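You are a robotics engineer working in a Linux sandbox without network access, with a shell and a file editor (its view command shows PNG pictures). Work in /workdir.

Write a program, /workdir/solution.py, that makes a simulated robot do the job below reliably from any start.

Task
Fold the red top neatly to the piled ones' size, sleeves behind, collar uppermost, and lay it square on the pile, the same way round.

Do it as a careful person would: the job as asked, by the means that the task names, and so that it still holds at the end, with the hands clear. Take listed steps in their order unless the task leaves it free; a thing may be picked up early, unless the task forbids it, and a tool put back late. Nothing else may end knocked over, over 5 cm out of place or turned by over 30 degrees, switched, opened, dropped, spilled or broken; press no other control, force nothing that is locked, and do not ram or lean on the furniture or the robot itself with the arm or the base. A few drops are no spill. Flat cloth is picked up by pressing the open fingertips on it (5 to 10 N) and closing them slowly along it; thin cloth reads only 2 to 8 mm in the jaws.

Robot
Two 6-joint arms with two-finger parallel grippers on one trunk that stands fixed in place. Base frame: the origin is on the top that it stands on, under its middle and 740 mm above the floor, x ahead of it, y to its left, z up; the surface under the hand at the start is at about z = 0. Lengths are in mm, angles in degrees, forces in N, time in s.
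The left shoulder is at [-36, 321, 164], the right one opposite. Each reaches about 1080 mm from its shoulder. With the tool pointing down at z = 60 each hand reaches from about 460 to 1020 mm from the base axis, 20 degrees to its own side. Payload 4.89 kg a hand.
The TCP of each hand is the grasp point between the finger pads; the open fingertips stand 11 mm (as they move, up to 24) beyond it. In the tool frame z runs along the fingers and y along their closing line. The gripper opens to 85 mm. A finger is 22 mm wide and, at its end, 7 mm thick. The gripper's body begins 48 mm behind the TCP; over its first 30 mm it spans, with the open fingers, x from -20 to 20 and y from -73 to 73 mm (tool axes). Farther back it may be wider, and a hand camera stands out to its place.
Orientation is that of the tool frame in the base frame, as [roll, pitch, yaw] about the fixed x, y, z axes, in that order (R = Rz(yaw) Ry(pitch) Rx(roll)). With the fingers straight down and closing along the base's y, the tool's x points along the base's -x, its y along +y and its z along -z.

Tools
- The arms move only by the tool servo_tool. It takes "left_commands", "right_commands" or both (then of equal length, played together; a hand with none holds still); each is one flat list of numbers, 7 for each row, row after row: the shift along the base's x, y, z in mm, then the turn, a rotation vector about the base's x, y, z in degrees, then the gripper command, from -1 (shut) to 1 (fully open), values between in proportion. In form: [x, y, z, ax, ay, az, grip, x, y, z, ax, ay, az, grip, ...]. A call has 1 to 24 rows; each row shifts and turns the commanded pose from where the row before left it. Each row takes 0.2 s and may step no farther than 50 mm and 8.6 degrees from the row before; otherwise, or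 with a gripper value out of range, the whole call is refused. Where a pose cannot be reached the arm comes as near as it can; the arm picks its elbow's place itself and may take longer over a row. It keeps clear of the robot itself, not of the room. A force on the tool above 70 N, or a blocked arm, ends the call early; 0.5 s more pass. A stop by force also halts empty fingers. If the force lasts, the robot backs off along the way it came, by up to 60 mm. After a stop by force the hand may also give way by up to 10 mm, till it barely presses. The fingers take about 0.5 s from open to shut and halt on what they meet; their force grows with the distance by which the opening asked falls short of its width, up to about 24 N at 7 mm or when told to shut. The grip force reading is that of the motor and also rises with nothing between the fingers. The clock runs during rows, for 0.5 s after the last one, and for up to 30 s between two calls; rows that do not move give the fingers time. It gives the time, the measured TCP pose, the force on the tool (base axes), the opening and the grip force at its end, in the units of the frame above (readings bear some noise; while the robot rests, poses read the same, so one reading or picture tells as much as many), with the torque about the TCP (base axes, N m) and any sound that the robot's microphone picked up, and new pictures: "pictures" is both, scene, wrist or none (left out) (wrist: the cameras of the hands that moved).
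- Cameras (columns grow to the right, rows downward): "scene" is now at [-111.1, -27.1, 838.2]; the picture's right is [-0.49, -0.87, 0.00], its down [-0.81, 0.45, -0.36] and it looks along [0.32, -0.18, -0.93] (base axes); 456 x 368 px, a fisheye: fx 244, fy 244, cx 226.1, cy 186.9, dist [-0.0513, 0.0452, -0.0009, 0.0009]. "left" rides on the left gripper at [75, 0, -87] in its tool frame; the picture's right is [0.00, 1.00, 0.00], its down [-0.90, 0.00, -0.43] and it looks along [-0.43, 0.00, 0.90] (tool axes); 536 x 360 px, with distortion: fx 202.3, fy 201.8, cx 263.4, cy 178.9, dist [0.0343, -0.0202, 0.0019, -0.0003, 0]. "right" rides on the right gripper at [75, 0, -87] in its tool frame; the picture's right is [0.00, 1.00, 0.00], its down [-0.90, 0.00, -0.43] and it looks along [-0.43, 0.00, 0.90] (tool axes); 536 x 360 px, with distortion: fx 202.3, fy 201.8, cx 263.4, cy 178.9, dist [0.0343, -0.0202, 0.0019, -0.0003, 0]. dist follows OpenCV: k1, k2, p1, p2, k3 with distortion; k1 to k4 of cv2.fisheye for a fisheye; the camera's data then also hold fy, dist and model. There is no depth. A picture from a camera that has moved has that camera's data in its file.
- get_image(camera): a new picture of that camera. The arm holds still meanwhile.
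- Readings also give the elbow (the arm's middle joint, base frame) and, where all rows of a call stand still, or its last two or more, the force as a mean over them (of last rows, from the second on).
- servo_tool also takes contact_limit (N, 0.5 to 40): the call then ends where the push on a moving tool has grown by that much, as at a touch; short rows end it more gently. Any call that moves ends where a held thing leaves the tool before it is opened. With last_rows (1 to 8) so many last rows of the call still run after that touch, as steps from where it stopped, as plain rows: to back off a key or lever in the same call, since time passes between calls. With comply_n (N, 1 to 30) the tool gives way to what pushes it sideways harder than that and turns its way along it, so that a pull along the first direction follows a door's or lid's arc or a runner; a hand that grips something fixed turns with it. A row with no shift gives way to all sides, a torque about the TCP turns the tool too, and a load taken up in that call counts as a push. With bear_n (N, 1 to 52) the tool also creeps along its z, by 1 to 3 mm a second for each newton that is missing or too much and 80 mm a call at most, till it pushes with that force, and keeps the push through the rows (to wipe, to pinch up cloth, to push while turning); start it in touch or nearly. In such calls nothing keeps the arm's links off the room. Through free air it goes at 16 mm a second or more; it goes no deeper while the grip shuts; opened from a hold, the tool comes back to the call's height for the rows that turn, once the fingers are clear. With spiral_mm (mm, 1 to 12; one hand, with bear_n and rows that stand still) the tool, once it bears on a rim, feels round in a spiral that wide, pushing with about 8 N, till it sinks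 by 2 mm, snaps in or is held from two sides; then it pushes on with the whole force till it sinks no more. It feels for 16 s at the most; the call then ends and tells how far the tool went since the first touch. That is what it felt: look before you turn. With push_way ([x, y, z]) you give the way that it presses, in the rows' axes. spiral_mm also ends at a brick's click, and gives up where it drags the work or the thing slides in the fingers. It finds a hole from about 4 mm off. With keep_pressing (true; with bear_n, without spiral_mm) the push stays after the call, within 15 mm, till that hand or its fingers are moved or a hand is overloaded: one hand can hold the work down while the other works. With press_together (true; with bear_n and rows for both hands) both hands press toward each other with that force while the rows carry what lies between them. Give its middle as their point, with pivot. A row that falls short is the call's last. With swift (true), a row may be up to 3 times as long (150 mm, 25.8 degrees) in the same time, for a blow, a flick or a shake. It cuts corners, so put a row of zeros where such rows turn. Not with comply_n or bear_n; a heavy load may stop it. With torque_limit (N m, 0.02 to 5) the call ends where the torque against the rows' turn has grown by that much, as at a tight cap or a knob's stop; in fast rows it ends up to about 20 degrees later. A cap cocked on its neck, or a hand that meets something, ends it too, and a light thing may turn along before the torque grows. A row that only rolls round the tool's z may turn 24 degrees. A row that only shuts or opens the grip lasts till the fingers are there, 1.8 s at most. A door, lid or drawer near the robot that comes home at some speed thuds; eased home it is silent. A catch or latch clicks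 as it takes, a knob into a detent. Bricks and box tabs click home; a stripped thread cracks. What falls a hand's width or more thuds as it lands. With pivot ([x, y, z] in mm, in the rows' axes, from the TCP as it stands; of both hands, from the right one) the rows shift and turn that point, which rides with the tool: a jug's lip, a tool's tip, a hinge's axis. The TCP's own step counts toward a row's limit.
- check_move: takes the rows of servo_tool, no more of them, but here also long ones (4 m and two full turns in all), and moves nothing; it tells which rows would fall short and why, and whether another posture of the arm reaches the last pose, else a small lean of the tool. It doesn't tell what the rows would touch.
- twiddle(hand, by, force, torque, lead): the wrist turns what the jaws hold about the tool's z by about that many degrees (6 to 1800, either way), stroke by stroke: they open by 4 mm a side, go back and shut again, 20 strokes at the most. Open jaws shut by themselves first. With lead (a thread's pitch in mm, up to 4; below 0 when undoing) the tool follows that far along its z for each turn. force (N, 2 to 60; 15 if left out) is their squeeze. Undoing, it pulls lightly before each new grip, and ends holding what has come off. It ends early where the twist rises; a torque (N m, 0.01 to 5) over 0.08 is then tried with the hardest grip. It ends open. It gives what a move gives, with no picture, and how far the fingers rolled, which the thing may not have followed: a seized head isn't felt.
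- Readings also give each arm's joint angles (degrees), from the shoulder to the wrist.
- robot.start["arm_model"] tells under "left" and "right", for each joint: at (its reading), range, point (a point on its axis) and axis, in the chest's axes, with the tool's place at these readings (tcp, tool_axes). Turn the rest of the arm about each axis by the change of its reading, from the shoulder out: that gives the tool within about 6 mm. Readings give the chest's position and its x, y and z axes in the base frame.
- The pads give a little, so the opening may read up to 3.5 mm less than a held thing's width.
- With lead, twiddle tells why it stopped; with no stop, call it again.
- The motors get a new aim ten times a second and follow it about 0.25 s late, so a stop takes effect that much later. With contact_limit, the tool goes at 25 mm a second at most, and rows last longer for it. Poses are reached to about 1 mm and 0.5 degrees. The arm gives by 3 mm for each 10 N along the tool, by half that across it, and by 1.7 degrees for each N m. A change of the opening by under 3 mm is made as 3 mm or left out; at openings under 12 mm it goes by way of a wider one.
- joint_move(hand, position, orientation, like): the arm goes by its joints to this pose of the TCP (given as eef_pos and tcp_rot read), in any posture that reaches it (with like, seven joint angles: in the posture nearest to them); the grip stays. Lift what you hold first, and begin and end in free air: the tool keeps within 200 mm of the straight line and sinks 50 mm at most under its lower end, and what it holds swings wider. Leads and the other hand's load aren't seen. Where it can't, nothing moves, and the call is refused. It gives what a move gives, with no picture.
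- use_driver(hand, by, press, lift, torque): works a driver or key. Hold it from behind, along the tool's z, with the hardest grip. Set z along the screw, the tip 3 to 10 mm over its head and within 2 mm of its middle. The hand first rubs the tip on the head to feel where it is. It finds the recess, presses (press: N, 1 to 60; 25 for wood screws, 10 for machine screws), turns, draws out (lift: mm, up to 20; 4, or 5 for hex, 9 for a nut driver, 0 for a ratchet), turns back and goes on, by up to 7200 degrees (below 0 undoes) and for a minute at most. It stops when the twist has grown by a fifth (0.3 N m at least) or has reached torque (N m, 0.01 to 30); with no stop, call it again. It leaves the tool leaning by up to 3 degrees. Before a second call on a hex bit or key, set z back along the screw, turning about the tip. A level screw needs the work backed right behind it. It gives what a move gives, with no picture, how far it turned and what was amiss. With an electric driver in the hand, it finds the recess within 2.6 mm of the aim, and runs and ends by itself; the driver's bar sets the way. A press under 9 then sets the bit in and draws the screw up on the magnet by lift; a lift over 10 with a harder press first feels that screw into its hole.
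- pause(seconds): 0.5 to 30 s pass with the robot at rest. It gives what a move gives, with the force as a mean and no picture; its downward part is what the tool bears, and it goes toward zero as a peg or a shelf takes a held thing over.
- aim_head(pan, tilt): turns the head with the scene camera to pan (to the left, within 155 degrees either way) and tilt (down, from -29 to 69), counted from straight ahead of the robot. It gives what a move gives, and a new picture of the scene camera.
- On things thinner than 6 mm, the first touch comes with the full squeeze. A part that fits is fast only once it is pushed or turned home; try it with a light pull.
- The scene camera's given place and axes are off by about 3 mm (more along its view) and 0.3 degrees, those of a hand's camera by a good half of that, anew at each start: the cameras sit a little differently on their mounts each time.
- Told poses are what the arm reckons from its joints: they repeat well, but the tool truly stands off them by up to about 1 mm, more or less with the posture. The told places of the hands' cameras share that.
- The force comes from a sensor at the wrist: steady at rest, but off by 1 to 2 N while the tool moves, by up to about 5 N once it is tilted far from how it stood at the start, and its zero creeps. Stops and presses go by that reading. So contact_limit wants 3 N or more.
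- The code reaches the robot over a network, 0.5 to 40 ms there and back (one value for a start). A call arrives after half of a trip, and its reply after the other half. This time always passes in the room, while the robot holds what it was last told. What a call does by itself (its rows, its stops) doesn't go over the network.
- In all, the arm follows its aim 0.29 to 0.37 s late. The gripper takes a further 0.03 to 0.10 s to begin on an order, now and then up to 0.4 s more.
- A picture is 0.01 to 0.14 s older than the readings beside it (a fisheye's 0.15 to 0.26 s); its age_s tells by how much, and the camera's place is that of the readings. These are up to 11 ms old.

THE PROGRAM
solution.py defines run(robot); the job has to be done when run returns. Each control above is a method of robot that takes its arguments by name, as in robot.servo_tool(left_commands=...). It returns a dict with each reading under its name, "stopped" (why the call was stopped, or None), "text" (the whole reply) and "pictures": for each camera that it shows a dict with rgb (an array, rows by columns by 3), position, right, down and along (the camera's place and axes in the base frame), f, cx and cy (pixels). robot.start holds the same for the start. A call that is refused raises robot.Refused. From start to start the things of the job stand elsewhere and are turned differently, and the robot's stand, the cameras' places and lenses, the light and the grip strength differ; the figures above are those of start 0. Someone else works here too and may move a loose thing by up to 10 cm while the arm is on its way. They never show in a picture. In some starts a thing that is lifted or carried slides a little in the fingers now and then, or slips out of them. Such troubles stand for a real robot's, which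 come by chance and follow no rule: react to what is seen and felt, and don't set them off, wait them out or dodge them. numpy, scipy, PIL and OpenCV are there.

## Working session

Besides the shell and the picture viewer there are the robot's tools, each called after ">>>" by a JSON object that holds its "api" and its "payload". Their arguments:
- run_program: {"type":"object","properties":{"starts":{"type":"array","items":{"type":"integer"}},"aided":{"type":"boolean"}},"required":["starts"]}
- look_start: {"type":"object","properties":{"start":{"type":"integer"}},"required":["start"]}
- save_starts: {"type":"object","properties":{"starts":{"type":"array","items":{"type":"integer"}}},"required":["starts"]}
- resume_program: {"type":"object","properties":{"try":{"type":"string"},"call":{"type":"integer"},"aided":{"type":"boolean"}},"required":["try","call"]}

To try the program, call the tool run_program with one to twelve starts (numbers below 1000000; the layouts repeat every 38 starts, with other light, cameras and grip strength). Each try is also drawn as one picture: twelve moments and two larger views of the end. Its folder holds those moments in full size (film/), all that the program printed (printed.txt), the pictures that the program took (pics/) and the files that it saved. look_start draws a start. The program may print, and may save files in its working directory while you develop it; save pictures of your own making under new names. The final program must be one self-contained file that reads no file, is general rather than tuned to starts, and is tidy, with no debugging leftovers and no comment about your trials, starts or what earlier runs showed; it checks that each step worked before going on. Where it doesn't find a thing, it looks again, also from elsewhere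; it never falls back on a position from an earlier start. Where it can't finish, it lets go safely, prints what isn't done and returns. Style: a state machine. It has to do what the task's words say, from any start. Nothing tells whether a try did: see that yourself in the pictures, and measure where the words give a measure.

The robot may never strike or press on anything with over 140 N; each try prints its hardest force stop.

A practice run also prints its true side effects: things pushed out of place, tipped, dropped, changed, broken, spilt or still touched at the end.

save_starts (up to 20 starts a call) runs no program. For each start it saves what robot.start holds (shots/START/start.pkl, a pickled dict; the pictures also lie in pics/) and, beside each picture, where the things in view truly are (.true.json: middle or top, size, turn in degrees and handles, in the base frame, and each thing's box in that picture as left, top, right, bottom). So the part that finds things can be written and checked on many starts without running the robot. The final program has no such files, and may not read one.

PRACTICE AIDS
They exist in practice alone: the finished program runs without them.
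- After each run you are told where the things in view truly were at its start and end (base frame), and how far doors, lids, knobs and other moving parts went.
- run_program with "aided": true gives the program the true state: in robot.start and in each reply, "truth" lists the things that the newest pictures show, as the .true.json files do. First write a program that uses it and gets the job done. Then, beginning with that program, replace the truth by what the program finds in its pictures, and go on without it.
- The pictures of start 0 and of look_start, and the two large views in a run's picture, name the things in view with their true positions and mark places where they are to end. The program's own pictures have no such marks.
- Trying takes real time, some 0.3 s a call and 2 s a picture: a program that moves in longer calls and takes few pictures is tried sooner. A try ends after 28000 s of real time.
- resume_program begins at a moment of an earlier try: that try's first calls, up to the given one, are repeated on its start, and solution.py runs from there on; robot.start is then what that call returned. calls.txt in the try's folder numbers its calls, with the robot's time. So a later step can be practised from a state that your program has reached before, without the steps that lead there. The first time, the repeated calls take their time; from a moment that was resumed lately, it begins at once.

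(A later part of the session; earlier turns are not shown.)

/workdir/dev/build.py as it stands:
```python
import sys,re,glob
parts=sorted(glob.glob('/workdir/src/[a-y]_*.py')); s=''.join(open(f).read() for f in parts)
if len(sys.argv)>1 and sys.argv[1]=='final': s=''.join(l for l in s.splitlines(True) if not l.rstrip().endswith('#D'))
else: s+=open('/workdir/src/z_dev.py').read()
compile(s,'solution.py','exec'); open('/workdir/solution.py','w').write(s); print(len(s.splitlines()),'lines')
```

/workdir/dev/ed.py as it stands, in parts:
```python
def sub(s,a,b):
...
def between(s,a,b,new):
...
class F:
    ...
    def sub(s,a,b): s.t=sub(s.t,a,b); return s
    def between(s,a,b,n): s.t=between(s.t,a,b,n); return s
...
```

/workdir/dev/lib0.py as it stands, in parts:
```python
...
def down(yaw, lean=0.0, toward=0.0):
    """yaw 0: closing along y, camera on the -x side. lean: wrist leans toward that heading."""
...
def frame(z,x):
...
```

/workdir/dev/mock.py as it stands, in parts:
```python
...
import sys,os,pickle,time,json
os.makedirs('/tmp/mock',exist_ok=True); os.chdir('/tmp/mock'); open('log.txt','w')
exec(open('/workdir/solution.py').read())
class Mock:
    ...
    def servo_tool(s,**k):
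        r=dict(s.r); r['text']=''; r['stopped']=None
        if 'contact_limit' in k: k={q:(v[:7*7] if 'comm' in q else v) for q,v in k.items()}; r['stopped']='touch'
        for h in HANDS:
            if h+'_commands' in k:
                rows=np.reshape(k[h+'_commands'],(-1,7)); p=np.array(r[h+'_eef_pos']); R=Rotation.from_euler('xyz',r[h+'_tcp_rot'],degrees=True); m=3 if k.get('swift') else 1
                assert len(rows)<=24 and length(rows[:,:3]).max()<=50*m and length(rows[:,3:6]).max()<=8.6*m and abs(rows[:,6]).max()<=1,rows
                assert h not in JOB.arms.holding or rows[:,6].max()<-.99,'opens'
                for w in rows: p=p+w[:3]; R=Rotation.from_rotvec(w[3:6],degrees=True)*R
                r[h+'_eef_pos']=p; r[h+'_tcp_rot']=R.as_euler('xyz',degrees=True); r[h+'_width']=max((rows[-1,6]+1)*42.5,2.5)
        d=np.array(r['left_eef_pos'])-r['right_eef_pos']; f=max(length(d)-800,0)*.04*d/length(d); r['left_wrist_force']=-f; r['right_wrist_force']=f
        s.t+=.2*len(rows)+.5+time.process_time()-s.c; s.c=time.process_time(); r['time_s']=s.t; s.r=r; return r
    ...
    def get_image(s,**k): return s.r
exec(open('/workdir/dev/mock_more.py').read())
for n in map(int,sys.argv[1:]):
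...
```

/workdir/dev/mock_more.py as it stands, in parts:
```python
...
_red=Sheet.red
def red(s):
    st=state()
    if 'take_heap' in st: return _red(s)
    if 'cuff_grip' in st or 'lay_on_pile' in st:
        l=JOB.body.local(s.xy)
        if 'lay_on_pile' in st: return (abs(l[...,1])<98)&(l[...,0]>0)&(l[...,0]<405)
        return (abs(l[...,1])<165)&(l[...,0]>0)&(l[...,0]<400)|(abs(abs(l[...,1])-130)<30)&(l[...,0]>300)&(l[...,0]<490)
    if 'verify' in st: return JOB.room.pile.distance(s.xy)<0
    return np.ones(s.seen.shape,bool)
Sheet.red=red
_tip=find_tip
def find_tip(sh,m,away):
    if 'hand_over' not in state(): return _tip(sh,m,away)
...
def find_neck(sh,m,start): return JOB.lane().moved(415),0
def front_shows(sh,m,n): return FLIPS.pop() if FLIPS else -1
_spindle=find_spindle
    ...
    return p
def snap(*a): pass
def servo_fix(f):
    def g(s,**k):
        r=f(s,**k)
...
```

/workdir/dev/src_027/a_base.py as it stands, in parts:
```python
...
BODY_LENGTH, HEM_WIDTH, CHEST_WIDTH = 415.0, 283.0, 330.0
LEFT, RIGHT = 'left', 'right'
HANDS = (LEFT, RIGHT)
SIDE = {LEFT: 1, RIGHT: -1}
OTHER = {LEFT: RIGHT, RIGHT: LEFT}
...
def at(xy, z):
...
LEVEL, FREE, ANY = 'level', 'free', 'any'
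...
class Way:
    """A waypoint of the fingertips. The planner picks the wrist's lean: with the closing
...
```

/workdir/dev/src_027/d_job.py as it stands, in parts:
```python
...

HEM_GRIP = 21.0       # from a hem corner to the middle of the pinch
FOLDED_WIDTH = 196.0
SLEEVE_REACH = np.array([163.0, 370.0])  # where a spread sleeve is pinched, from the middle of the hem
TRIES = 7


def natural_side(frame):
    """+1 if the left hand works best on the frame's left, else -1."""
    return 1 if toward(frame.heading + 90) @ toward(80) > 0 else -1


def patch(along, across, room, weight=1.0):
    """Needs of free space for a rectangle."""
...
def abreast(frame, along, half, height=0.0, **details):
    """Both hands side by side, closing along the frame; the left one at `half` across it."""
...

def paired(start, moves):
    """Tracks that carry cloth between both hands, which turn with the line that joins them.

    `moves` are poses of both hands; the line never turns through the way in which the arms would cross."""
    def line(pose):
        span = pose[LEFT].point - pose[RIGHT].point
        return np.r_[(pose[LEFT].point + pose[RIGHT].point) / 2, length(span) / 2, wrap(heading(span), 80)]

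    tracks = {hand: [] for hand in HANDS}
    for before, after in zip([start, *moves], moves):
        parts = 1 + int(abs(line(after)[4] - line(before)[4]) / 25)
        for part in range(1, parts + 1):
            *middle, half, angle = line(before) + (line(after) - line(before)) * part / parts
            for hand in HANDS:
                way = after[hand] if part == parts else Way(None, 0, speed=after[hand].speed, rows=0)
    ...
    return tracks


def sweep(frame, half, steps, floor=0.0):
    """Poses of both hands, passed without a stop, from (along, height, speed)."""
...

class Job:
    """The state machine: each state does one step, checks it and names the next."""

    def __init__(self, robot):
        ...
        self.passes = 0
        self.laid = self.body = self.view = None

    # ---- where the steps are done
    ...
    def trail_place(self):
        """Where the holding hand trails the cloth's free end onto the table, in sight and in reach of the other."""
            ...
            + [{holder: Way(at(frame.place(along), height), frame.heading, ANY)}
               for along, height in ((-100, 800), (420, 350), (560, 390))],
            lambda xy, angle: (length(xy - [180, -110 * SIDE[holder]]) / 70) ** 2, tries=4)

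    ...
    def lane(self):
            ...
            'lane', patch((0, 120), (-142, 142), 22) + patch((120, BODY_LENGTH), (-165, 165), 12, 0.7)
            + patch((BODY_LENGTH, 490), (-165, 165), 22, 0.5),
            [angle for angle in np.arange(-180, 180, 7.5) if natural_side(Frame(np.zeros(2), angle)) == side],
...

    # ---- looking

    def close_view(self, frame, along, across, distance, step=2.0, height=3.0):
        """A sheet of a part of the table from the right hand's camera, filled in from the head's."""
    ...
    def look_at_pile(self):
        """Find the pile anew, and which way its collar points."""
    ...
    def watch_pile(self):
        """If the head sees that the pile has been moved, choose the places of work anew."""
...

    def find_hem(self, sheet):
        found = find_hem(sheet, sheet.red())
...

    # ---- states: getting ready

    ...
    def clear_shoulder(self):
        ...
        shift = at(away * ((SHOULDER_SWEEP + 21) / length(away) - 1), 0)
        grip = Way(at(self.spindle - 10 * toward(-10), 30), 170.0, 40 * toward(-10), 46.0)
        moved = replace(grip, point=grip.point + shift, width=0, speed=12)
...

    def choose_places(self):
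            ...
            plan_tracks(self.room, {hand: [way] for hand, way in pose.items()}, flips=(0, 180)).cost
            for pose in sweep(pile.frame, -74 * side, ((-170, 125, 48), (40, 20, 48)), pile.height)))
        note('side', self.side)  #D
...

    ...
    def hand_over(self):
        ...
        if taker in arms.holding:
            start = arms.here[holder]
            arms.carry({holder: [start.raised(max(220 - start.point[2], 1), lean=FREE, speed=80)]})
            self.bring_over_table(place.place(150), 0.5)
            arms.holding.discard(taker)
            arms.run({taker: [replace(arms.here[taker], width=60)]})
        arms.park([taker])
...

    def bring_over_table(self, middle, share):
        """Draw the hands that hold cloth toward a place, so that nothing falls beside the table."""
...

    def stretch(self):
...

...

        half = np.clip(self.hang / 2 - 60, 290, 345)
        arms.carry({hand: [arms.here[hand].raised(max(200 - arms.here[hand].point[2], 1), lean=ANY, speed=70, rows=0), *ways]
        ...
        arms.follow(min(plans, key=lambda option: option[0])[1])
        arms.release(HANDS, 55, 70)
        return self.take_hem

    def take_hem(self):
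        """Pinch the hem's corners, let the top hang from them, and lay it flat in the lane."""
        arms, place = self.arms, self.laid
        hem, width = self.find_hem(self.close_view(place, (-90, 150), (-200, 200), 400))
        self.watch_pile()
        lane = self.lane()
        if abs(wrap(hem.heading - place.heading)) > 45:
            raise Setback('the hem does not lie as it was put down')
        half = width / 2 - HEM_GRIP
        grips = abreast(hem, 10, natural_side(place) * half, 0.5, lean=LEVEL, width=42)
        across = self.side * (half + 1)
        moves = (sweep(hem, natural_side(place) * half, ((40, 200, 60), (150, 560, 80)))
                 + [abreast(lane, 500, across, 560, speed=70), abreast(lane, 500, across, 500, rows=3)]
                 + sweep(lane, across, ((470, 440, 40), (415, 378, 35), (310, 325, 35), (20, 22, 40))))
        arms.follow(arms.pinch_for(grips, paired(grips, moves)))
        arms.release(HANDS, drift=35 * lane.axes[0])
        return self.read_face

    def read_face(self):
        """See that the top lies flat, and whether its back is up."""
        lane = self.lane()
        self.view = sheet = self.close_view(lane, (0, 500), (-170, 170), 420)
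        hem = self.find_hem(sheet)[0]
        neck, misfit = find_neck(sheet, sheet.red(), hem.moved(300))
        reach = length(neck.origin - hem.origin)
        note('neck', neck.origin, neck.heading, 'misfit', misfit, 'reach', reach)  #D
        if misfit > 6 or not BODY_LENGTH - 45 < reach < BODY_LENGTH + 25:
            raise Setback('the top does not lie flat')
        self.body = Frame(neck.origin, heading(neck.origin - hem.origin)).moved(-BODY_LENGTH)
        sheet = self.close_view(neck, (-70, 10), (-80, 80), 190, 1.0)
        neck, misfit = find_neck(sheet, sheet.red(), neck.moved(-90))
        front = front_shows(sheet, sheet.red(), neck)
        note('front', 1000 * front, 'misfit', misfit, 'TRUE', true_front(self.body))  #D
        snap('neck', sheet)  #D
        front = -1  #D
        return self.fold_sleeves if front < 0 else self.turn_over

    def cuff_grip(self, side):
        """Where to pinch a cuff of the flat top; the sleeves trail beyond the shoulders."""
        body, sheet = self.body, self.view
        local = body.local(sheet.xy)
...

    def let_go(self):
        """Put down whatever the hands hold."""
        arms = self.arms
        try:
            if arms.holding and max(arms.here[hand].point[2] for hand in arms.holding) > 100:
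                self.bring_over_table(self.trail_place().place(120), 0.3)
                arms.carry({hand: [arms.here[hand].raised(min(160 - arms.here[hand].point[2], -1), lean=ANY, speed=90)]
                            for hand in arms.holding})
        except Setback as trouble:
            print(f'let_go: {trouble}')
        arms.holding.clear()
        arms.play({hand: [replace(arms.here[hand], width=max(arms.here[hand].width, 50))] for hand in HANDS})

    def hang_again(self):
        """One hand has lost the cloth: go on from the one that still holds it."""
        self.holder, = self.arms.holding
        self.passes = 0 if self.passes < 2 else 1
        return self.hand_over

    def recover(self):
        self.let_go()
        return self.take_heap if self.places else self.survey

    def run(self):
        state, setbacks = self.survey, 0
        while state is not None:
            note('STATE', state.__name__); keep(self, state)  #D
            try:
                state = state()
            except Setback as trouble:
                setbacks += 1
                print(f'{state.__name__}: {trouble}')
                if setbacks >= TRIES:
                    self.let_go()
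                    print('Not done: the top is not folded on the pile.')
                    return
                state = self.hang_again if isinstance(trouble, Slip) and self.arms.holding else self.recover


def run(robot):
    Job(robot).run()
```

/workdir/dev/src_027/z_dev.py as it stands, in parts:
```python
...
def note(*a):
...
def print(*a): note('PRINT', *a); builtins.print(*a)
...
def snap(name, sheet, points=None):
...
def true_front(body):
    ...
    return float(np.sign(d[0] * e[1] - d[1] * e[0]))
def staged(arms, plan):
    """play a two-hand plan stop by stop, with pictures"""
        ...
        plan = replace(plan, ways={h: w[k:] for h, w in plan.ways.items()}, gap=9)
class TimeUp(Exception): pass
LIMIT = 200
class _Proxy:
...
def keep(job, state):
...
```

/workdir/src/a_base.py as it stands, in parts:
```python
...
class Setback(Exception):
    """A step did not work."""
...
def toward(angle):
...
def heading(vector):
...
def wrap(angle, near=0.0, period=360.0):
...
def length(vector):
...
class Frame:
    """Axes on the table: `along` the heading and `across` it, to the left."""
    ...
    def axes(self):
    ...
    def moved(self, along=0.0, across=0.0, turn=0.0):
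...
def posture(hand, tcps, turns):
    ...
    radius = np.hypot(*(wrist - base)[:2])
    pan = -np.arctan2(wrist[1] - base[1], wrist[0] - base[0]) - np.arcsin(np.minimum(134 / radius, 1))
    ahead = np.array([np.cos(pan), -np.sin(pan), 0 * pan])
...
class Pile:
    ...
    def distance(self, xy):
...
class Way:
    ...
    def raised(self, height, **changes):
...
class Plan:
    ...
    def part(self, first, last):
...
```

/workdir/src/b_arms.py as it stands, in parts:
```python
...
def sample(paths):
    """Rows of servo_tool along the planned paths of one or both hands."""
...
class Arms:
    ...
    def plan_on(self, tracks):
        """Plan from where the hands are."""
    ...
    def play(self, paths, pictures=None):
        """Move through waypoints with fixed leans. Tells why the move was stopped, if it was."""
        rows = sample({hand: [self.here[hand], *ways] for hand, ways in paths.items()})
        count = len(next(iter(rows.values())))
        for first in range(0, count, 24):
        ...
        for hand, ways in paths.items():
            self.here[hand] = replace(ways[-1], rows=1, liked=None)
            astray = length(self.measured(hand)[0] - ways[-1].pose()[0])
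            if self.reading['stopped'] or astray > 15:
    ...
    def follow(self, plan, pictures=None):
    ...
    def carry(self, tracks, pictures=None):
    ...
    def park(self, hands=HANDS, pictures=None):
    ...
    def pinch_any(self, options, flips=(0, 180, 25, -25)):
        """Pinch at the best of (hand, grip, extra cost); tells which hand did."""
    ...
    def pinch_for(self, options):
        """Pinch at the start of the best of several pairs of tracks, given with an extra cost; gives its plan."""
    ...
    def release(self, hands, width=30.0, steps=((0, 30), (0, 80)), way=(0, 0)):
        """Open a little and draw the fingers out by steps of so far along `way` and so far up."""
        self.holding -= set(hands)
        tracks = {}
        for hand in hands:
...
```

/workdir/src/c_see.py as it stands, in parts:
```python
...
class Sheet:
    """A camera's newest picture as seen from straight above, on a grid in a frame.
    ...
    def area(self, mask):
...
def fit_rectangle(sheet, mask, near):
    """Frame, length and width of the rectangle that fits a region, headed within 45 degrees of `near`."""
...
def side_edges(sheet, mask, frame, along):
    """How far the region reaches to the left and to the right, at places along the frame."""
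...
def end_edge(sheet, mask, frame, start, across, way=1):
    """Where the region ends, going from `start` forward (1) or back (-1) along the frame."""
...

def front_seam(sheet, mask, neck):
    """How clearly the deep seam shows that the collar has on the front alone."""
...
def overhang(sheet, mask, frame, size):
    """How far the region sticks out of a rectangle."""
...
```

View /workdir/dev/v.png

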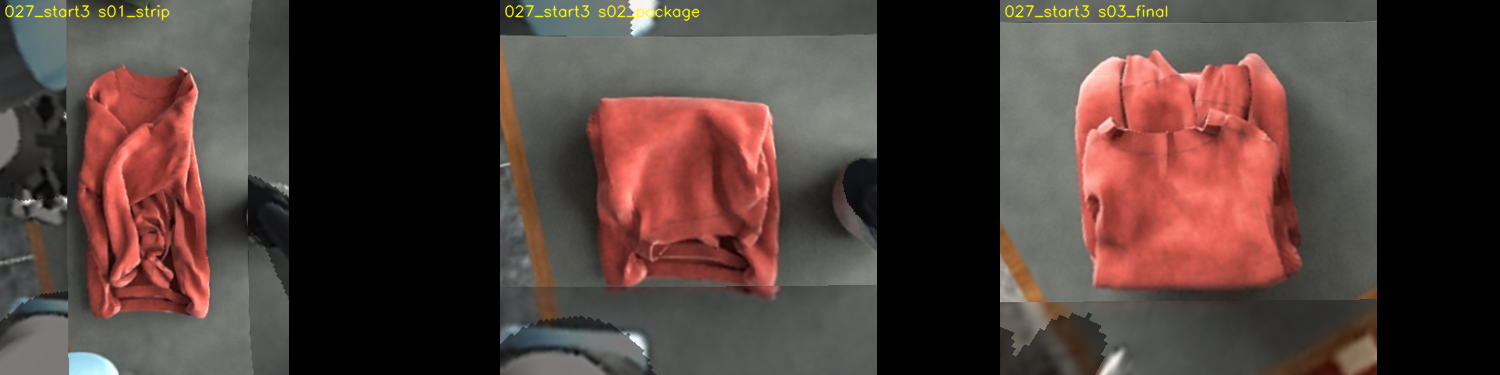

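```bash
cd /workdir; cp -r src dev/src_mid; cat > /tmp/ed1.py <<'EOF'
import sys; sys.path.insert(0,'/workdir/dev')
from ed import *
with F('src/d_job.py') as f:
    f.between('HEM_GRIP = 21.0', 'def natural_side', '''HEM_GRIP = 21.0                  # from a hem corner to the middle of the pinch
SLEEVE_REACH = 370.0             # from the middle of the body to the pinch on a spread sleeve
TOP_CREASE, HEM_CREASE = 100.0, 92.0  # from the middle of the body to where a side is folded
SHOULDER_GRIP, FOLD_GRIP = 66.0, 62.0  # from the middle of the body to the hands
FOLD_BITE = 40.0                 # how far from the fold the folded top is pinched
SIZE_LIMIT, STICK_OUT_LIMIT = 25.0, 15.0
FRONT_SEAM = 0.013               # a seam darker than this is the front of the collar
TRIES, PINCHES = 8, 3


''')
    f.sub('''def paired(start, moves):''', '''def edge_grip(xy, inward, width):
    """A pinch whose inner fingertip stays at `xy` while the outer one scoops up the cloth's edge."""
    slide = width / 2 * toward(inward)
    return Way(at(xy - slide, 0.5), inward + 90, LEVEL, width, slide=slide)


def end_grips(sheet, mask, frame, start, half, bite, width):
    """Pinches side by side at the end of the cloth that lies ahead of `start`, and how far along they shut."""
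    across = np.array([SIDE[hand] * half for hand in HANDS])
    alongs = np.median([end_edge(sheet, mask, frame, start, across + off) for off in (-6, 0, 6)], 0) - bite
    return {hand: edge_grip(frame.place(along, off), frame.heading + 180, width)
            for hand, along, off in zip(HANDS, alongs, across)}, alongs.mean()


def paired(start, moves):''')
    f.sub('''    `moves` are poses of both hands; the line never turns through the way in which the arms would cross."""''',
          '''    `start` and `moves` are poses of both hands; the line never turns through the way in which the arms would cross."""''')
    f.sub('''    tracks = {hand: [] for hand in HANDS}
    for before''', '''    tracks = {hand: [start[hand]] for hand in HANDS}
    for before''')
    f.sub('''class Job:''', '''def side_tracks(body, side, corner, cuff, high):
    """The tracks that fold a side in. The hem corner is laid over and let go while the sleeve,
    pulled across at the height `high`, holds the upper part of the crease; then the sleeve is laid down."""
    def way(along, across, height, yaw, **details):
        return Way(at(body.place(along, side * across), height), yaw, **{'rows': 0, **details})

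    along, across = body.local(corner.point[:2] + corner.slide) * [1, side]
    flap = across - HEM_CREASE
    laid = HEM_CREASE - flap - 12
    liked = -30 * side * body.axes[1]
    corners = [way(along, across, 8, corner.yaw), way(along, across, 14, corner.yaw),
               way(along - 8, HEM_CREASE - flap / 5, flap + 25, corner.yaw),
               way(along - 10, laid, 12, corner.yaw, liked=liked, rows=1),
               way(along - 10, laid, 12, corner.yaw, liked=liked, rows=1, width=22),
               way(along - 10, laid - 25, 44, corner.yaw, liked=liked, lean=ANY, width=22)]
    corners += [way(along - 10 - back, laid - 40, height, corner.yaw, lean=ANY, width=22)
                for back, height in ((0, 122), (15, 200), (30, 260), (40, 290))]
    pull = np.sqrt((SLEEVE_REACH - TOP_CREASE) ** 2 - high ** 2) - TOP_CREASE - 12
    steps = ((body.local(cuff.point)[0] - 50, 135, 130, 15, 60), (320, 50, 215, 70, 60),
             (225, 74 - pull, high / 2 + 130, 110, 50), (178, -pull, high, 120, 30), (178, -pull, high, 120, 30),
             (178, 5 - pull, high, 120, 30), (173, 10 - pull, high, 120, 48), (150, -60, high / 3 + 120, 135, 60),
             (100, 40, 110, 160, 45), (80, 52, 20, 170, 40))
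    cuffs = [way(a, off, height, cuff.yaw - side * turn, speed=speed, rows=low.rows)
             for (a, off, height, turn, speed), low in zip(steps, corners)]
    return [corner] + [replace(low, speed=top.speed) for low, top in zip(corners, cuffs)], [cuff] + cuffs


class Job:''')
    f.sub('''        self.laid = self.body = self.view = None
''', '''        self.open_sides = []    # of the body, still to be folded in
        self.laid = self.body = self.package = None
''')
    f.sub('''((-100, 800), (420, 350), (560, 390))''', '''((-150, 780), (380, 350), (380, 530))''')
    f.between('''            + patch((BODY_LENGTH, 490)''', '''    # ---- looking''', '''            + patch((BODY_LENGTH, 490), (-165, 165), 22, 0.5) + patch((490, 600), (-150, 150), 0, 0.03),
            [angle for angle in np.arange(-180, 180, 7.5) if natural_side(Frame(np.zeros(2), angle)) == side],
            lambda frame: [abreast(frame, 20, 120 * side, 22), abreast(frame, 40, 120 * side, 100),
                           abreast(frame, 620, 120 * side, 540), abreast(frame, 110, 68 * side, 30),
                           abreast(frame, 290, FOLD_GRIP * side, lean=LEVEL, width=60),
                           abreast(frame, BODY_LENGTH - 15, SHOULDER_GRIP * side, lean=LEVEL, width=40)], tries=6)

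''')
    f.between('''    def find_hem(self, sheet):''', '''    # ---- states: getting ready''', '''    def flat_view(self, frame):
        """The top that lies in the lane."""
        sheet = self.close_view(frame, (0, 500), (-170, 170), 420)
        snap('flat', sheet)  #D
        return sheet, sheet.red()

''')
    f.sub('''30), 170.0, 40 * toward(-10), 46.0)''', '''41), 170.0, 40 * toward(-10), 46.0, 25)''')
    f.sub('''for pose in sweep(pile.frame, -74 * side, ((-170, 125, 48), (40, 20, 48)), pile.height)))''',
          '''for pose in sweep(pile.frame, -FOLD_GRIP * side, ((135, 145, 48), (-63, 16, 48)), pile.height)))''')
    f.between('''        start = arms.here[holder]
        along, height = (560''', '''    def bring_over_table''', '''        height = 530 if self.passes else 350
        for _ in range(3):
            self.trail(place, height)
            sheet = Sheet(arms, 'scene', place, (-200, 480), (-190, 190), 3, 3)
            mask = sheet.red()
            grip, way, end = find_tip(sheet, mask, place.place(900)) if mask.any() else (None, None, place.place(210))
            snap('tip', sheet, grip is not None and [grip, end] or None)  #D
            note('tip', place.local(end), grip is not None and round(wrap(way - place.heading)), 'height', height)  #D
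            if -60 < place.local(end)[0] < 190:
                break
            height = np.clip(height + 40 - place.local(end)[0], 120, 720)
        else:
            raise Setback('the end of the cloth is not to be seen')
        self.hang = length(end - arms.here[holder].point[:2]) + height - 10
        note('hang', self.hang)  #D
        self.holder = arms.pinch_any([(taker, Way(at(grip, 1), way, LEVEL, 64), 0)])
        self.passes += 1
        if self.passes > 6:
            raise Setback('the cuffs were not found')
        return self.stretch if self.passes > 1 and self.hang > 700 else self.hand_over

    def trail(self, place, height):
        """Lift the cloth high, and come down on a slant so that its end trails on the table."""
        arms = self.arms
        start = arms.here[self.holder]
        arms.follow(min((arms.plan_on({self.holder: [
            start.raised(max(110 - start.point[2], 1), lean=ANY, speed=80, rows=0),
            Way(at((start.point[:2] + 2 * place.place(120)) / 3, max(450, start.point[2])), start.yaw + turn / 2, ANY,
                speed=90, rows=0),
            Way(at(place.place(-150), 780), start.yaw + turn, ANY, speed=90),
            Way(at(place.place(-150), 779), start.yaw + turn, ANY, rows=2),
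            Way(at(place.place(380), height), start.yaw + turn, ANY, speed=60),
            Way(at(place.place(380), height - 1), start.yaw + turn, ANY, rows=2)]}) for turn in (0, -80, 80)),
            key=lambda plan: plan.cost), 'scene')

''')
    f.sub('half = np.clip(self.hang / 2 - 60, 290, 345)', 'half = np.clip(self.hang / 2 - 85, 290, 345)')
    f.sub('arms.release(HANDS, 55, 70)', 'arms.release(HANDS, 55, ((0, 30), (0, 70)))')
    f.between('''    def take_hem(self):''', '''    def let_go(self):''', '''    def take_hem(self):
        """Pinch the hem's corners, let the top hang from them, and lay it flat in the lane."""
        arms, place = self.arms, self.laid
        sheet = self.close_view(place, (-90, 150), (-200, 200), 400)
        hem, width, misfit = find_hem(sheet, sheet.red()) or (place, 0, np.inf)
        note('hem', hem.origin, round(hem.heading), round(width), misfit)  #D
        snap('hem', sheet, [hem.place(0, c * width / 2) for c in (-1, 1)])  #D
        if misfit > 14 or abs(wrap(hem.heading - place.heading)) > 45:
            raise Setback('the hem does not lie open')
        self.watch_pile()
        lane = self.lane()
        half = width / 2 - HEM_GRIP
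        grips = abreast(hem, 10, natural_side(place) * half, 0.5, lean=LEVEL, width=42)
        across = self.side * (half + 1)
        lift = sweep(hem, natural_side(place) * half, ((40, 200, 60), (150, 560, 80)))
        lay = sweep(lane, across, ((400, 350, 35), (300, 275, 35), (20, 22, 40)))
        arms.follow(arms.pinch_for(
            (paired(grips, lift + [abreast(lane, far, across, 560, speed=70), abreast(lane, far - 5, across, 505, rows=3)]
                    + sweep(lane, across, (((far + 380) / 2, 415, 40),)) + lay), (620 - far) / 4)
            for far in (620, 560, 500)))
        arms.release(HANDS, 30, ((-8, 28), (20, 85)), lane.axes[0])
        return self.read_face

    def read_face(self):
        """See that the top lies flat, and whether its back is up."""
        lane = self.lane()
        sheet, mask = self.flat_view(lane)
        left, right = np.median(side_edges(sheet, mask, lane, np.arange(50, 151, 10.0)), 1)
        waist = lane.moved(100, (left - right) / 2)
        neck, misfit = find_neck(sheet, mask, waist.moved(200))
        self.body = Frame(neck.origin, heading(neck.origin - waist.origin)).moved(-BODY_LENGTH)
        hem = np.median(end_edge(sheet, mask, self.body, 100, np.arange(-100, 101, 10.0), -1))
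        note('neck', lane.local(neck.origin), neck.heading - lane.heading, 'misfit', misfit, 'hem', hem, 'width', left + right)  #D
        if misfit > 8 or abs(hem) > 35 or left + right < 250:
            raise Setback('the top does not lie flat')
        sheet = self.close_view(neck, (-70, 10), (-80, 80), 190, 1.0)
        mask = sheet.red()
        seam = front_seam(sheet, mask, find_neck(sheet, mask, neck.moved(-90))[0])
        note('front', 1000 * seam, 'TRUE', true_front(self.body))  #D
        snap('neck', sheet)  #D
        if SKIP_TURN: seam = 0  #D
        self.open_sides = [-1, 1]
        return self.turn_over if seam > FRONT_SEAM else self.fold_side

    def cuff_grip(self, sheet, mask, side):
        """Where to pinch a cuff of the flat top; the sleeves trail beyond the shoulders."""
        body = self.body
        local = body.local(sheet.xy)
        sleeve = mask & (side * local[..., 1] > 60) & (local[..., 0] > 390 - 0.3 * np.maximum(abs(local[..., 1]) - 150, 0))
        if sheet.area(sleeve) < 1200:
            raise Setback('a cuff is not to be seen')
        grip, way, end = find_tip(sheet, sleeve, body.place(250, side * 150))
        note('cuff', side, body.local(grip), body.local(end), wrap(way - body.heading))  #D
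        return Way(at(grip, 1), way, LEVEL, 64)

    def turn_over(self):
        """The front is up: begin again with each cuff in the other hand."""
        sheet, mask = self.flat_view(self.body)
        self.holder = self.arms.pinch_any([(hand, self.cuff_grip(sheet, mask, -self.side * SIDE[hand]), 0)
                                           for hand in HANDS])
        self.passes = 1
        return self.hand_over

    # ---- states: folding

    def fold_side(self):
        """Fold one side over the back, by its hem corner and its cuff, and lay the sleeve along the body."""
        arms, body, side = self.arms, self.body, self.open_sides[0]
        sheet, mask = self.flat_view(body)
        edge = np.median(side_edges(sheet, mask, body, np.arange(30, 61, 5.0))[int(side < 0)])
        hem = np.median(end_edge(sheet, mask, body, 100, side * (edge - np.arange(15, 41, 5.0)), -1))
        note('corner', side, hem, edge)  #D
        if abs(edge - HEM_WIDTH / 2) > 35 or abs(hem) > 45:
            raise Setback('a corner of the hem does not lie flat')
        corner = edge_grip(body.place(hem + 22, side * (edge - 22)), body.heading - 90 * side, 36)
        cuff = self.cuff_grip(sheet, mask, side)
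        first = LEFT if body.axes[0] @ toward(80) < 0 else RIGHT
        arms.follow(arms.pinch_for(
            (dict(zip((low, OTHER[low]), side_tracks(body, side, corner, cuff, high))), high / 3)
            for low in (first, OTHER[first]) for high in (90, 190)))
        arms.release(list(arms.holding), 50)
        del self.open_sides[0]
        return self.fold_side if self.open_sides else self.fold_in_half

    def fold_in_half(self):
        """Draw the top by its shoulders to where the hands have room, and fold the collar onto the hem."""
        arms, pile = self.arms, self.room.pile
        sheet = self.close_view(self.body, (0, 420), (-130, 130), 350, 1.5)
        mask = sheet.red()
        snap('strip', sheet)  #D
        left, right = side_edges(sheet, mask, self.body, np.arange(40, 361, 10.0))
        note('sides', left[::2], right[::2])  #D
        if not pile.width - 40 < np.median(left + right) < pile.width + 35 or max(left + right) > pile.width + 55:
            raise Setback('the sides are not folded in as they should be')
        body = self.body.moved(across=np.median(left - right) / 2)
        grips, start = end_grips(sheet, mask, body, 300, self.side * SHOULDER_GRIP, 24, 40)
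        across, span = self.side * (SHOULDER_GRIP + 2), start - np.median(
            end_edge(sheet, mask, body, 100, np.arange(-80, 81, 10.0), -1))

        def fold_back(far, hem):
            return [abreast(body, far + share * (hem - far), across, height, speed=35, rows=0,
                            liked=-20 * body.axes[0] if share == 1 else None)
                    for share, height in ((0.25, 135), (0.55, 145), (0.85, 80), (1, 24))]

        plan = arms.pinch_for(
            (paired(grips, sweep(body, across, ((start + 5, 20, 20),)) + [abreast(body, far, across, 110, speed=30)]
                    + fold_back(far, far + 15 - span)), (470 - far) / 5) for far in (470, 440, 410, 380))
        drawn = next(i for i, way in enumerate(plan.ways[LEFT]) if i and way.rows)
        arms.follow(plan.part(0, drawn + 1), 'scene')
        far = body.local(arms.here[LEFT].point)[0]
        sheet = Sheet(arms, 'scene', body, (-60, 300), (-160, 160), 2, 5)
        hem = np.median(end_edge(sheet, sheet.red(), body, 200, np.arange(-80, 81, 10.0), -1))
        note('drawn', far, 'span', span, 'hem', hem, 'expected', far + 15 - span)  #D
        snap('drawn', sheet)  #D
        if abs(far + 15 - span - hem) > 35:
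            hem = far + 15 - span
        arms.carry({hand: ways[1:] for hand, ways in paired(arms.here, fold_back(far, hem)).items()})
        arms.release(HANDS, 24, ((14, 8), (24, 40), (24, 90)), -body.axes[0])
        self.package = body.moved(hem + 100)
        return self.lay_on_pile

    def lay_on_pile(self):
        """Carry the folded top by its fold, and lay it on the pile from the collar's end on."""
        arms = self.arms
        arms.park(pictures='scene')
        self.look_at_pile()
        pile = self.room.pile
        sheet = self.close_view(self.package, (-115, 115), (-116, 116), 320, 1.0, 12)
        mask = sheet.red()
        snap('package', sheet)  #D
        if not mask.any():
            raise Setback('the folded top is not to be seen')
        package, *size = fit_rectangle(sheet, mask, self.package.heading)
        note('package', self.package.local(package.origin), package.heading - self.package.heading, *size)  #D
        if max(abs(np.subtract(size, (pile.length, pile.width)))) > 45:
            raise Setback('the folded top is not the size of the pile')
        grips, start = end_grips(sheet, mask, package, 0, self.side * FOLD_GRIP, FOLD_BITE, 60)
        across, goal = self.side * (FOLD_GRIP + 2), pile.frame.moved(turn=180)
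        hang, end = 160, 103 - FOLD_BITE
        moves = sweep(package, across, ((start - 5, 60, 30), (start - 50, hang - 10, 35), (start - 40, hang + 85, 40)))
        moves += [abreast(goal, -135, across, pile.height + hang + 35, speed=40),
                  abreast(goal, -135, across, pile.height + hang - 15, speed=25, rows=3)]
        moves += sweep(goal, across, ((-65, hang - 25, 22), (0, hang - 58, 22), (end - 25, 58, 22)), pile.height)
        moves += [abreast(goal, end, across, pile.height + 16, speed=22, rows=0, liked=40 * goal.axes[0])]
        arms.follow(arms.pinch_for([(paired(grips, moves), 0)]))
        arms.release(HANDS, 32, ((20, 5), (40, 12), (45, 90)), goal.axes[0])
        return self.verify

    def verify(self):
        """Measure the top as it lies on the pile."""
        pile = self.room.pile
        sheet = self.close_view(pile.frame, (-110, 110), (-111, 111), 300, 1.0, pile.height + 8)
        mask = sheet.red()
        snap('final', sheet)  #D
        self.arms.park()
        frame, *size = fit_rectangle(sheet, mask, pile.frame.heading)
        note('FINAL', pile.frame.local(frame.origin), frame.heading - pile.frame.heading, *size, 'over', overhang(sheet, mask, frame, size), overhang(sheet, mask, pile.frame, (pile.length, pile.width)), 'pile', pile.length, pile.width)  #D
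        return None

    # ---- states: after a setback

''')
    f.between('''    def let_go(self):''', '''    def hang_again''', '''    def let_go(self):
        """Put down whatever the hands hold, on the open table if it was lifted."""
        arms = self.arms
        try:
            if len(arms.holding) == 1 and self.places:
                self.holder, = arms.holding
                arms.park([OTHER[self.holder]])
                self.trail(self.trail_place(), 160)
            elif arms.holding and max(arms.here[hand].point[2] for hand in arms.holding) > 100:
                self.bring_over_table(self.trail_place().place(120), 0.3)
                arms.carry({hand: [arms.here[hand].raised(min(160 - arms.here[hand].point[2], -1), lean=ANY, speed=90)]
                            for hand in arms.holding})
        except Setback as trouble:
            print(f'let_go: {trouble}')
        arms.play({hand: [replace(arms.here[hand], width=max(arms.here[hand].width, 50))] for hand in HANDS})

''')
    f.between('''    def hang_again''', '''def run(robot)''', '''    def hang_again(self):
        """Go on from a hand that still holds the cloth."""
        if self.holder not in self.arms.holding:
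            self.holder = OTHER[self.holder]
        self.passes = 0 if self.passes < 2 else 1
        return self.hand_over

    def start_over(self):
        self.let_go()
        return self.take_heap if self.places else self.survey

    def run(self):
        state, setbacks, misses, slipped = self.survey, 0, 0, False
        while state is not None:
            note('STATE', state.__name__); keep(self, state)  #D
            try:
                state, misses = state(), 0
            except Setback as trouble:
                print(f'{state.__name__}: {trouble}')
                misses += 1
                if isinstance(trouble, Miss) and misses < PINCHES:
                    continue
                setbacks += 1
                if setbacks >= TRIES:
                    self.let_go()
                    print('Not done: the top is not folded on the pile.')
                    return
                stuck = state == self.hand_over and not isinstance(trouble, Slip)
                state = self.hang_again if self.arms.holding and not stuck else self.start_over


''')
    f.sub('state, setbacks, misses, slipped = self.survey, 0, 0, False','state, setbacks, misses = self.survey, 0, 0')
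    f.sub('''            arms.holding.discard(taker)
''','')
with F('src/b_arms.py') as f:
    f.sub('''        rows = sample({hand: [self.here[hand], *ways] for hand, ways in paths.items()})
''','''        self.holding -= {hand for hand, ways in paths.items() if ways[-1].width}
        rows = sample({hand: [self.here[hand], *ways] for hand, ways in paths.items()})
''')
    f.sub('''        self.holding -= set(hands)
''','')
    f.sub('''rows=1, liked=None)
            astray''','''rows=1, liked=None, slide=(0, 0))
            astray''')
with F('src/z_dev.py') as f:
    f.sub('LIMIT = 200','LIMIT = 260\nSKIP_TURN = True')
    f.between('def staged','class TimeUp','')
with F('dev/mock_more.py') as f:
    f.between('def red(s):','Sheet.red=red','''def red(s):
    st=state()
    if 'take_heap' in st: return _red(s)
    if 'verify' in st: return JOB.room.pile.distance(s.xy)<0
    if 'lay_on_pile' in st: return abs(JOB.package.local(s.xy)).max(-1)<100
    if 'fold_in_half' in st:
        l=JOB.body.local(s.xy); return (abs(l[...,1])<98)&(l[...,0]>(0 if s.step<2 else 100))&(l[...,0]<405)
    if 'flat_view' in st:
        l=JOB.lane().local(s.xy)
        return (abs(l[...,1])<142+l[...,0]/15)&(l[...,0]>0)&(l[...,0]<400)|(abs(abs(l[...,1])-130)<30)&(l[...,0]>300)&(l[...,0]<490)
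    return np.ones(s.seen.shape,bool)
''')
    f.sub('def front_shows','def front_seam')
    f.sub("def snap(*a): pass","def snap(*a): pass\nSKIP_TURN=False\ndef keep(*a): pass")
with F('dev/mock.py') as f:
    f.sub("                assert h not in JOB.arms.holding or rows[:,6].max()<-.99,'opens'\n","                assert h not in JOB.arms.holding or rows[:,6].max()<-.99,'opens'\n")
EOF
python3 /tmp/ed1.py && python3 dev/build.py && python3 dev/mock.py 3 && cut -c1-200 /tmp/mock/log.txt | grep -v '^#'
```

```text
1728 lines
===== 3
STATE survey
spindle [-175.  305.] {'left': 150.0, 'right': 150.0}
STATE choose_places
pile Pile(frame=Frame(origin=([ 461., -234.]), heading=198.0), length=195, width=195, height=50.0) 1000
side 1
STATE take_heap
STATE hand_over
place trail right [180.  80.] -75.0 3
tip [90. -0.] 0 height 350
hang 630.0
STATE hand_over
place trail left [ 180. -120.] 75.0 2
tip [0. 0.] 0 height 530
hang 900.0
STATE stretch
place hem [320.  20.] 180.0 4
   pull 742.0 0.0
   pull 794.0 0.0
   pull 846.0 1.7
   pull 872.0 2.8
taut 872.0 slack 0.0 body 40 290 260
STATE take_hem
hem [320.  20.] 180 283 0
place lane [ 100. -260.] 52.5 11
   plans [(14, 17)]
STATE read_face
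neck [415.   0.] 0.0 misfit 0 hem -1.0 width 298.0
front 1000 TRUE 0
STATE turn_over
cuff -1 [ 469. -124.] [ 490. -106.] -171.8
cuff 1 [468. 120.] [488. 100.] 169.3
STATE hand_over
tip [0. 0.] 0 height 530
hang 900.0
STATE stretch
   pull 742.0 0.0
   pull 794.0 0.0
   pull 846.0 1.7
   pull 872.0 2.8
taut 872.0 slack 0.0 body 40 290 260
STATE take_hem
hem [320.  20.] 180 283 0
   plans [(14, 17)]
STATE read_face
neck [415.   0.] 0.0 misfit 0 hem -1.0 width 298.0
front -1000 TRUE 0
STATE fold_side
corner -1 1.0 145.0
cuff -1 [ 469. -124.] [ 490. -106.] -171.8
   plans [(171, 3), (122, 13)]
STATE fold_side
corner 1 0.0 145.0
cuff 1 [468. 120.] [488. 100.] 169.3
   plans [(86, 18)]
STATE fold_in_half
sides [98. 98. 98. 98. 98. 98. 98. 98. 98. 98. 98. 98. 98. 98. 98. 98. 98.] [98. 98. 98. 98. 98. 98. 98. 98. 98. 98. 98. 98. 98. 98. 98. 98. 98.]
   plans [(11, 11)]
drawn 470.0 span 381.0 hem 101.0 expected 104.0
STATE lay_on_pile
pile Pile(frame=Frame(origin=([ 461., -234.]), heading=198.0), length=195, width=195, height=50.0) 1000
package [ 0. -0.] 0.1 199.1 199.0
   plans [(10, 23)]
STATE verify
FINAL [0. 0.] 0.0 195.0 195.0 over -0.5 -0.5 pile 195 195
cpu 18.5<string>:130: RuntimeWarning: divide by zero encountered in divide
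```

```bash
cd /workdir; sed -i 's/np.arcsin(np.minimum(134 \/ radius, 1))/np.arcsin(134 \/ np.maximum(radius, 134))/' src/a_base.py; python3 dev/build.py; nproc; cat > dev/mockall.sh <<'EOF'
#!/bin/bash
# parallel dry runs
cd /workdir; rm -rf /tmp/mk; mkdir -p /tmp/mk
printf '%s\n' "$@" | OMP_NUM_THREADS=1 OPENBLAS_NUM_THREADS=1 xargs -P 4 -I{} sh -c 'MOCKDIR=/tmp/mk/{} python3 dev/mock.py {} >/tmp/mk/{}.out 2>&1'
for n in "$@"; do echo "$n: $(grep -E 'place lane|plans|PRINT|  plan |cpu|side ' /tmp/mk/$n/log.txt | grep -v '  plan ' | sed 's/   plans //; s/place lane//' | tr -d '\n' | tr -s ' ' | cut -c1-260) $(grep -c Traceback /tmp/mk/$n.out)"; done
EOF
chmod +x dev/mockall.sh; sed -i "s#os.makedirs('/tmp/mock',exist_ok=True); os.chdir('/tmp/mock');#D=os.environ.get('MOCKDIR','/tmp/mock'); os.makedirs(D,exist_ok=True); os.chdir(D);#" dev/mock.py; time dev/mockall.sh $(seq 0 37)
```

```text
1728 lines
2
0: side -1PRINT hand_over: there is no room for a movePRINT let_go: there is no room for a movePRINT hand_over: there is no room for a movePRINT let_go: there is no room for a movePRINT hand_over: there is no room for a movePRINT let_go: there is no room for a mo 0
1: side 1 [100. 280.] -52.5 6[(20, 14)][(20, 14)][(74, 16)][(77, 7)][(12, 14)][(13, 15)]cpu 18.8 0
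2: side 1 [ 100. -260.] 52.5 11[(23, 13)][(23, 13)][(220, 3), (142, 14)][(106, 17)][(13, 14)][(13, 17)]cpu 20.5 0
3: side 1 [ 100. -260.] 52.5 11[(14, 17)][(14, 17)][(171, 3), (122, 13)][(86, 18)][(11, 11)][(10, 23)]cpu 18.2 0
4: side 1PRINT hand_over: there is no room for a movePRINT let_go: there is no room for a movePRINT hand_over: there is no room for a movePRINT let_go: there is no room for a movePRINT hand_over: there is no room for a movePRINT let_go: there is no room for a mov 0
5: side 1 [ 100. -280.] 52.5 7[(15, 16)][(15, 16)][(71, 9)][(75, 14)][(13, 19)][(15, 18)]cpu 22.8 0
6: side 1 [ 100. -280.] 52.5 7[(15, 16)][(15, 16)][(71, 9)][(75, 14)][(13, 19)][(12, 19)]cpu 22.6 0
7: side 1 [ 100. -280.] 52.5 8[(15, 16)][(15, 16)][(71, 9)][(75, 14)][(13, 19)][(11, 24)]cpu 22.2 0
8: side 1 [ 100. -280.] 52.5 9[(18, 16)][(18, 16)][(129, 5)][(115, 17)][(20, 16)][(13, 18)]cpu 20.5 0
9: side 1 [ 100. -280.] 52.5 9[(20, 16)][(20, 16)][(138, 8)][(117, 17)][(21, 19)][(12, 22)]cpu 20.2 0
10: side 1 [ 80. -240.] 45.0 9[(15, 18)][(15, 18)][(101, 4)][(85, 12)][(12, 14)][(15, 16)]cpu 18.4 0
11: side 1 [ 100. -280.] 52.5 7[(15, 16)][(15, 16)][(71, 9)][(75, 14)][(13, 19)][(10, 21)]cpu 22.6 0
12: side 1 [ 120. -280.] 60.0 8[(26, 16)][(26, 16)][(128, 5)][(110, 18)][(14, 17)][(11, 21)]cpu 20.6 0
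13: side 1 [ 100. -280.] 52.5 9[(19, 16)][(19, 16)][(129, 5)][(115, 17)][(20, 16)][(12, 18)]cpu 20.9 0
14: side 1 [ 80. -240.] 45.0 8[(11, 16)][(11, 16)][(73, 4)][(57, 19)][(8, 12)][(10, 20)]cpu 19.6 0
15: side 1 [ 100. -300.] 52.5 13[(17, 14)][(17, 14)][(95, 10)][(87, 8)][(12, 12)][(11, 20)]cpu 19.2 0
16: side 1 [ 120. -240.] 52.5 6[(12, 14)][(12, 14)][(51, 9)][(54, 12)][(5, 13)][(10, 22)]cpu 22.5 0
17: side -1 [ 220. -300.] 82.5 4[(11, 15)][(11, 15)][(184, -12), (219, -12), (256, -12), (297, -12)][(43, 18)][(10, 13)][(17, 17)]cpu 26.8 0
18: side 1 [ 100. -280.] 52.5 7[(15, 16)][(15, 16)][(71, 9)][(75, 14)][(13, 19)][(15, 18)]cpu 23.0 0
19: side 1 [ 100. -240.] 45.0 7[(18, 14)][(18, 14)][(92, 14)][(97, 7)][(12, 15)][(11, 22)]cpu 19.8 0
20: side 1 [240. 160.] -82.5 7[(22, 14)][(22, 14)][(62, 4), (95, 4), (484, -26), (546, -26)][(37, 18)][(11, 22)][(9, 18)]cpu 22.9 0
21: side -1 [620. 200.] -120.0 1[(3, 20)][(3, 20)][(36, 22)][(37, 25)][(4, 22)][(13, 21)]cpu 18.2 0
22: side 1 [ 120. -200.] 45.0 7[(22, 5)][(22, 5)][(69, 19)][(92, 6)]PRINT fold_side: the right hand finds no way[(22, 5)][(69, 19)][(92, 6)]PRINT fold_side: the right hand finds no way[(22, 5)][(69, 19)][(92, 6)]PRINT fold_side: the right hand finds no way[(22, 5) 0
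23: side 1 [ 100. -280.] 52.5 9[(20, 16)][(20, 16)][(140, 5)][(117, 17)][(21, 19)][(12, 20)]cpu 20.4 0
24: side 1 [ 100. -280.] 52.5 7[(15, 16)][(15, 16)][(71, 9)][(75, 14)][(13, 19)][(13, 21)]cpu 23.6 0
25: side 1 [200. 200.] -67.5 3[(31, 18)][(31, 18)][(43, 19)][(37, 20)][(14, 19)][(14, 20)]cpu 18.2 0
26: side 1 [ 140. -260.] 60.0 9[(19, 18)][(19, 18)][(100, 5)][(89, 15)][(9, 15)][(10, 17)]cpu 20.0 0
27: side 1 [ 120. -240.] 52.5 6[(12, 14)][(12, 14)][(51, 9)][(54, 12)][(5, 13)][(8, 21)]cpu 22.6 0
28: side -1 [ 140. -280.] 82.5 16[(14, 16)][(14, 16)][(59, 10)][(60, 11)][(14, 16)][(143, -2)]cpu 21.3 0
29: side 1 [ 100. -300.] 52.5 14[(19, 14)][(19, 14)][(120, 13)][(115, 11)][(18, 10)][(12, 20)]cpu 19.0 0
30: side 1 [ 140. -220.] 52.5 8[(16, 14)][(16, 14)][(83, 13)][(132, 2), (173, 2), (1375, -65), (1405, -65)][(7, 15)][(11, 20)]cpu 23.9 0
31: side 1 [ 100. -280.] 52.5 9[(18, 16)][(18, 16)][(129, 5)][(115, 17)][(20, 16)][(13, 18)]cpu 20.9 0
32: side 1 [ 100. -280.] 52.5 7[(15, 16)][(15, 16)][(71, 9)][(75, 14)][(13, 19)][(13, 21)]cpu 22.5 0
33: side 1 [ 100. -300.] 52.5 13[(17, 14)][(17, 14)][(95, 10)][(87, 8)][(12, 12)][(10, 20)]cpu 19.1 0
34: side 1 [ 100. -280.] 52.5 9[(23, 16)][(23, 16)][(138, 8)][(117, 17)][(21, 19)][(12, 22)]cpu 19.9 0
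35: side 1 [ 100. -280.] 52.5 9[(20, 16)][(20, 16)][(138, 8)][(117, 17)][(21, 19)][(17, 21)]cpu 20.2 0
36: side 1 [ 100. -300.] 52.5 13[(17, 14)][(17, 14)][(95, 10)][(87, 8)][(12, 12)][(19, 15)]cpu 18.7 0
37: side 1 [ 100. -300.] 52.5 14[(20, 14)][(20, 14)][(122, 10)][(118, 11)][(19, 8)][(10, 16)]cpu 17.6 0
real	7m24.837s
user	14m11.322s
sys	0m10.422s
```

```bash
cd /workdir; for n in 0 4; do echo == $n; grep -v '^#' /tmp/mk/$n/log.txt | head -12 | cut -c1-200; done; for n in 22 17 28 20 30; do echo == $n; grep -E '  plan |pile P|PRINT|place' /tmp/mk/$n/log.txt | head -12 | cut -c1-200; done
```

```text
== 0
===== 0
STATE survey
spindle None {'left': 150.0, 'right': 150.0}
STATE choose_places
pile Pile(frame=Frame(origin=([266., 172.]), heading=10.0), length=195, width=195, height=50.0) 1000
side -1
STATE take_heap
STATE hand_over
place trail right [200. -40.] -60.0 7
tip [90.  0.] 0 height 350
hang 630.0
STATE hand_over
== 4
===== 4
STATE survey
spindle [-312.  446.] {'left': 150.0, 'right': 150.0}
STATE choose_places
pile Pile(frame=Frame(origin=([287., -84.]), heading=204.0), length=195, width=195, height=50.0) 1000
side 1
STATE take_heap
STATE hand_over
place trail right [220. 180.] -112.5 6
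tip [90.  0.] 0 height 350
hang 630.0
STATE hand_over
== 22
  plan 356 -20 -20.1 wrist/upper right 14 16 [-111.  305.  166.] [39. -7.] [ 79.  31.  81. 112. 130. -91.]
STATE choose_places
pile Pile(frame=Frame(origin=([ 446., -233.]), heading=225.0), length=195, width=195, height=50.0) 1000
place trail right [180. 100.] -75.0 3
place trail left [ 180. -120.] 75.0 2
place hem [320.  20.] 180.0 3
place lane [ 120. -200.] 45.0 7
  plan 22 5 4.8 fingers-foot left 26 28 [ 88. -60.  73.] [ 22. -13.] [ 63.  16. 107. 101. 104.  15.]
  plan 22 5 4.8 fingers-foot left 26 28 [ 88. -60.  73.] [ 22. -13.] [ 63.  16. 107. 101. 104.  15.]
  plan 70 1 0.6 room right 7 8 [ 235. -284.   24.] [14. 14.] [ 14. -13. 147. 116.  80. -29.]
  plan 260 -36 -35.8 room right 9 10 [ 35. -85.  24.] [-14. -14.] [ 80.  -6. 155. 166.  79.  33.]
PRINT fold_side: the right hand finds no way
== 17
  plan 289 -13 -12.8 wrist/upper right 13 15 [-121.  309.  166.] [39. -7.] [ 80.  32.  81. 113. 130. -90.]
STATE choose_places
pile Pile(frame=Frame(origin=([ 497., -258.]), heading=262.0), length=195, width=195, height=50.0) 1000
place trail right [180. 120.] -82.5 2
place trail left [ 180. -120.] 75.0 2
place hem [340.   0.] 180.0 0
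place lane [ 220. -300.] 82.5 4
  plan 137 -12 37.4 room right 13 14 [ 363. -297.   24.] [1. 5.] [  2.  -6. 145. 138.  85. 100.]
  plan 154 -12 17.5 room right 0 18 [ 363. -297.    0.] [1. 5.] [  2.  -2. 147. 144.  85. 100.]
pile Pile(frame=Frame(origin=([ 497., -258.]), heading=262.0), length=195, width=195, height=50.0) 1000
== 28
STATE choose_places
pile Pile(frame=Frame(origin=([ 443., -219.]), heading=243.0), length=195, width=195, height=50.0) 1000
place trail right [180. 120.] -82.5 2
place trail left [ 180. -120.] 75.0 2
place hem [320.   0.] 180.0 3
place lane [ 140. -280.] 82.5 16
pile Pile(frame=Frame(origin=([ 443., -219.]), heading=243.0), length=195, width=195, height=50.0) 1000
  plan 54 3 2.8 fingers-foot right 7 8 [116.  18.  24.] [25. -3.] [ 51.  10. 128. 125. 111.  57.]
  plan 143 -2 -2.3 fingers-foot right 1 16 [110. -17.  60.] [ 41. -20.] [ 35.   2. 136. 111. 129.  33.]
== 20
  plan 365 -21 -21.2 wrist/upper right 13 15 [-114.  314.  166.] [39. -7.] [ 80.  32.  80. 112. 130. -91.]
STATE choose_places
pile Pile(frame=Frame(origin=([ 563., -207.]), heading=199.0), length=195, width=195, height=50.0) 1000
place trail right [180. 120.] -82.5 2
place trail left [ 180. -120.] 75.0 2
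place hem [380.  20.] 180.0 0
place lane [240. 160.] -82.5 7
  plan 32 4 3.7 room right 0 18 [ 181. -322.    1.] [-14.  43.] [ 49.  -2. 156. 127.  52. 129.]
pile Pile(frame=Frame(origin=([ 563., -207.]), heading=199.0), length=195, width=195, height=50.0) 1000
== 30
  plan 352 -20 -19.6 wrist/upper right 14 16 [-114.  310.  166.] [39. -7.] [ 80.  32.  80. 112. 130. -91.]
STATE choose_places
pile Pile(frame=Frame(origin=([ 460., -234.]), heading=210.0), length=195, width=195, height=50.0) 1000
place trail right [180.  80.] -75.0 3
place trail left [ 180. -120.] 75.0 2
place hem [360.  20.] 180.0 2
place lane [ 140. -220.] 52.5 8
  plan 104 -4 -4.4 room right 11 12 [ 266. -288.   24.] [ 9. 12.] [ 11. -13. 148. 123.  80. -40.]
  plan 151 -13 -13.0 room right 9 10 [  42. -117.   24.] [ 9. 12.] [ 64.  -5. 141. 121.  93.  11.]
  plan 102 2 1.8 body-foot right 0 18 [  42. -117.    0.] [ 9. 12.] [ 64.  -2. 142. 126.  93.  11.]
pile Pile(frame=Frame(origin=([ 460., -234.]), heading=210.0), length=195, width=195, height=50.0) 1000
```

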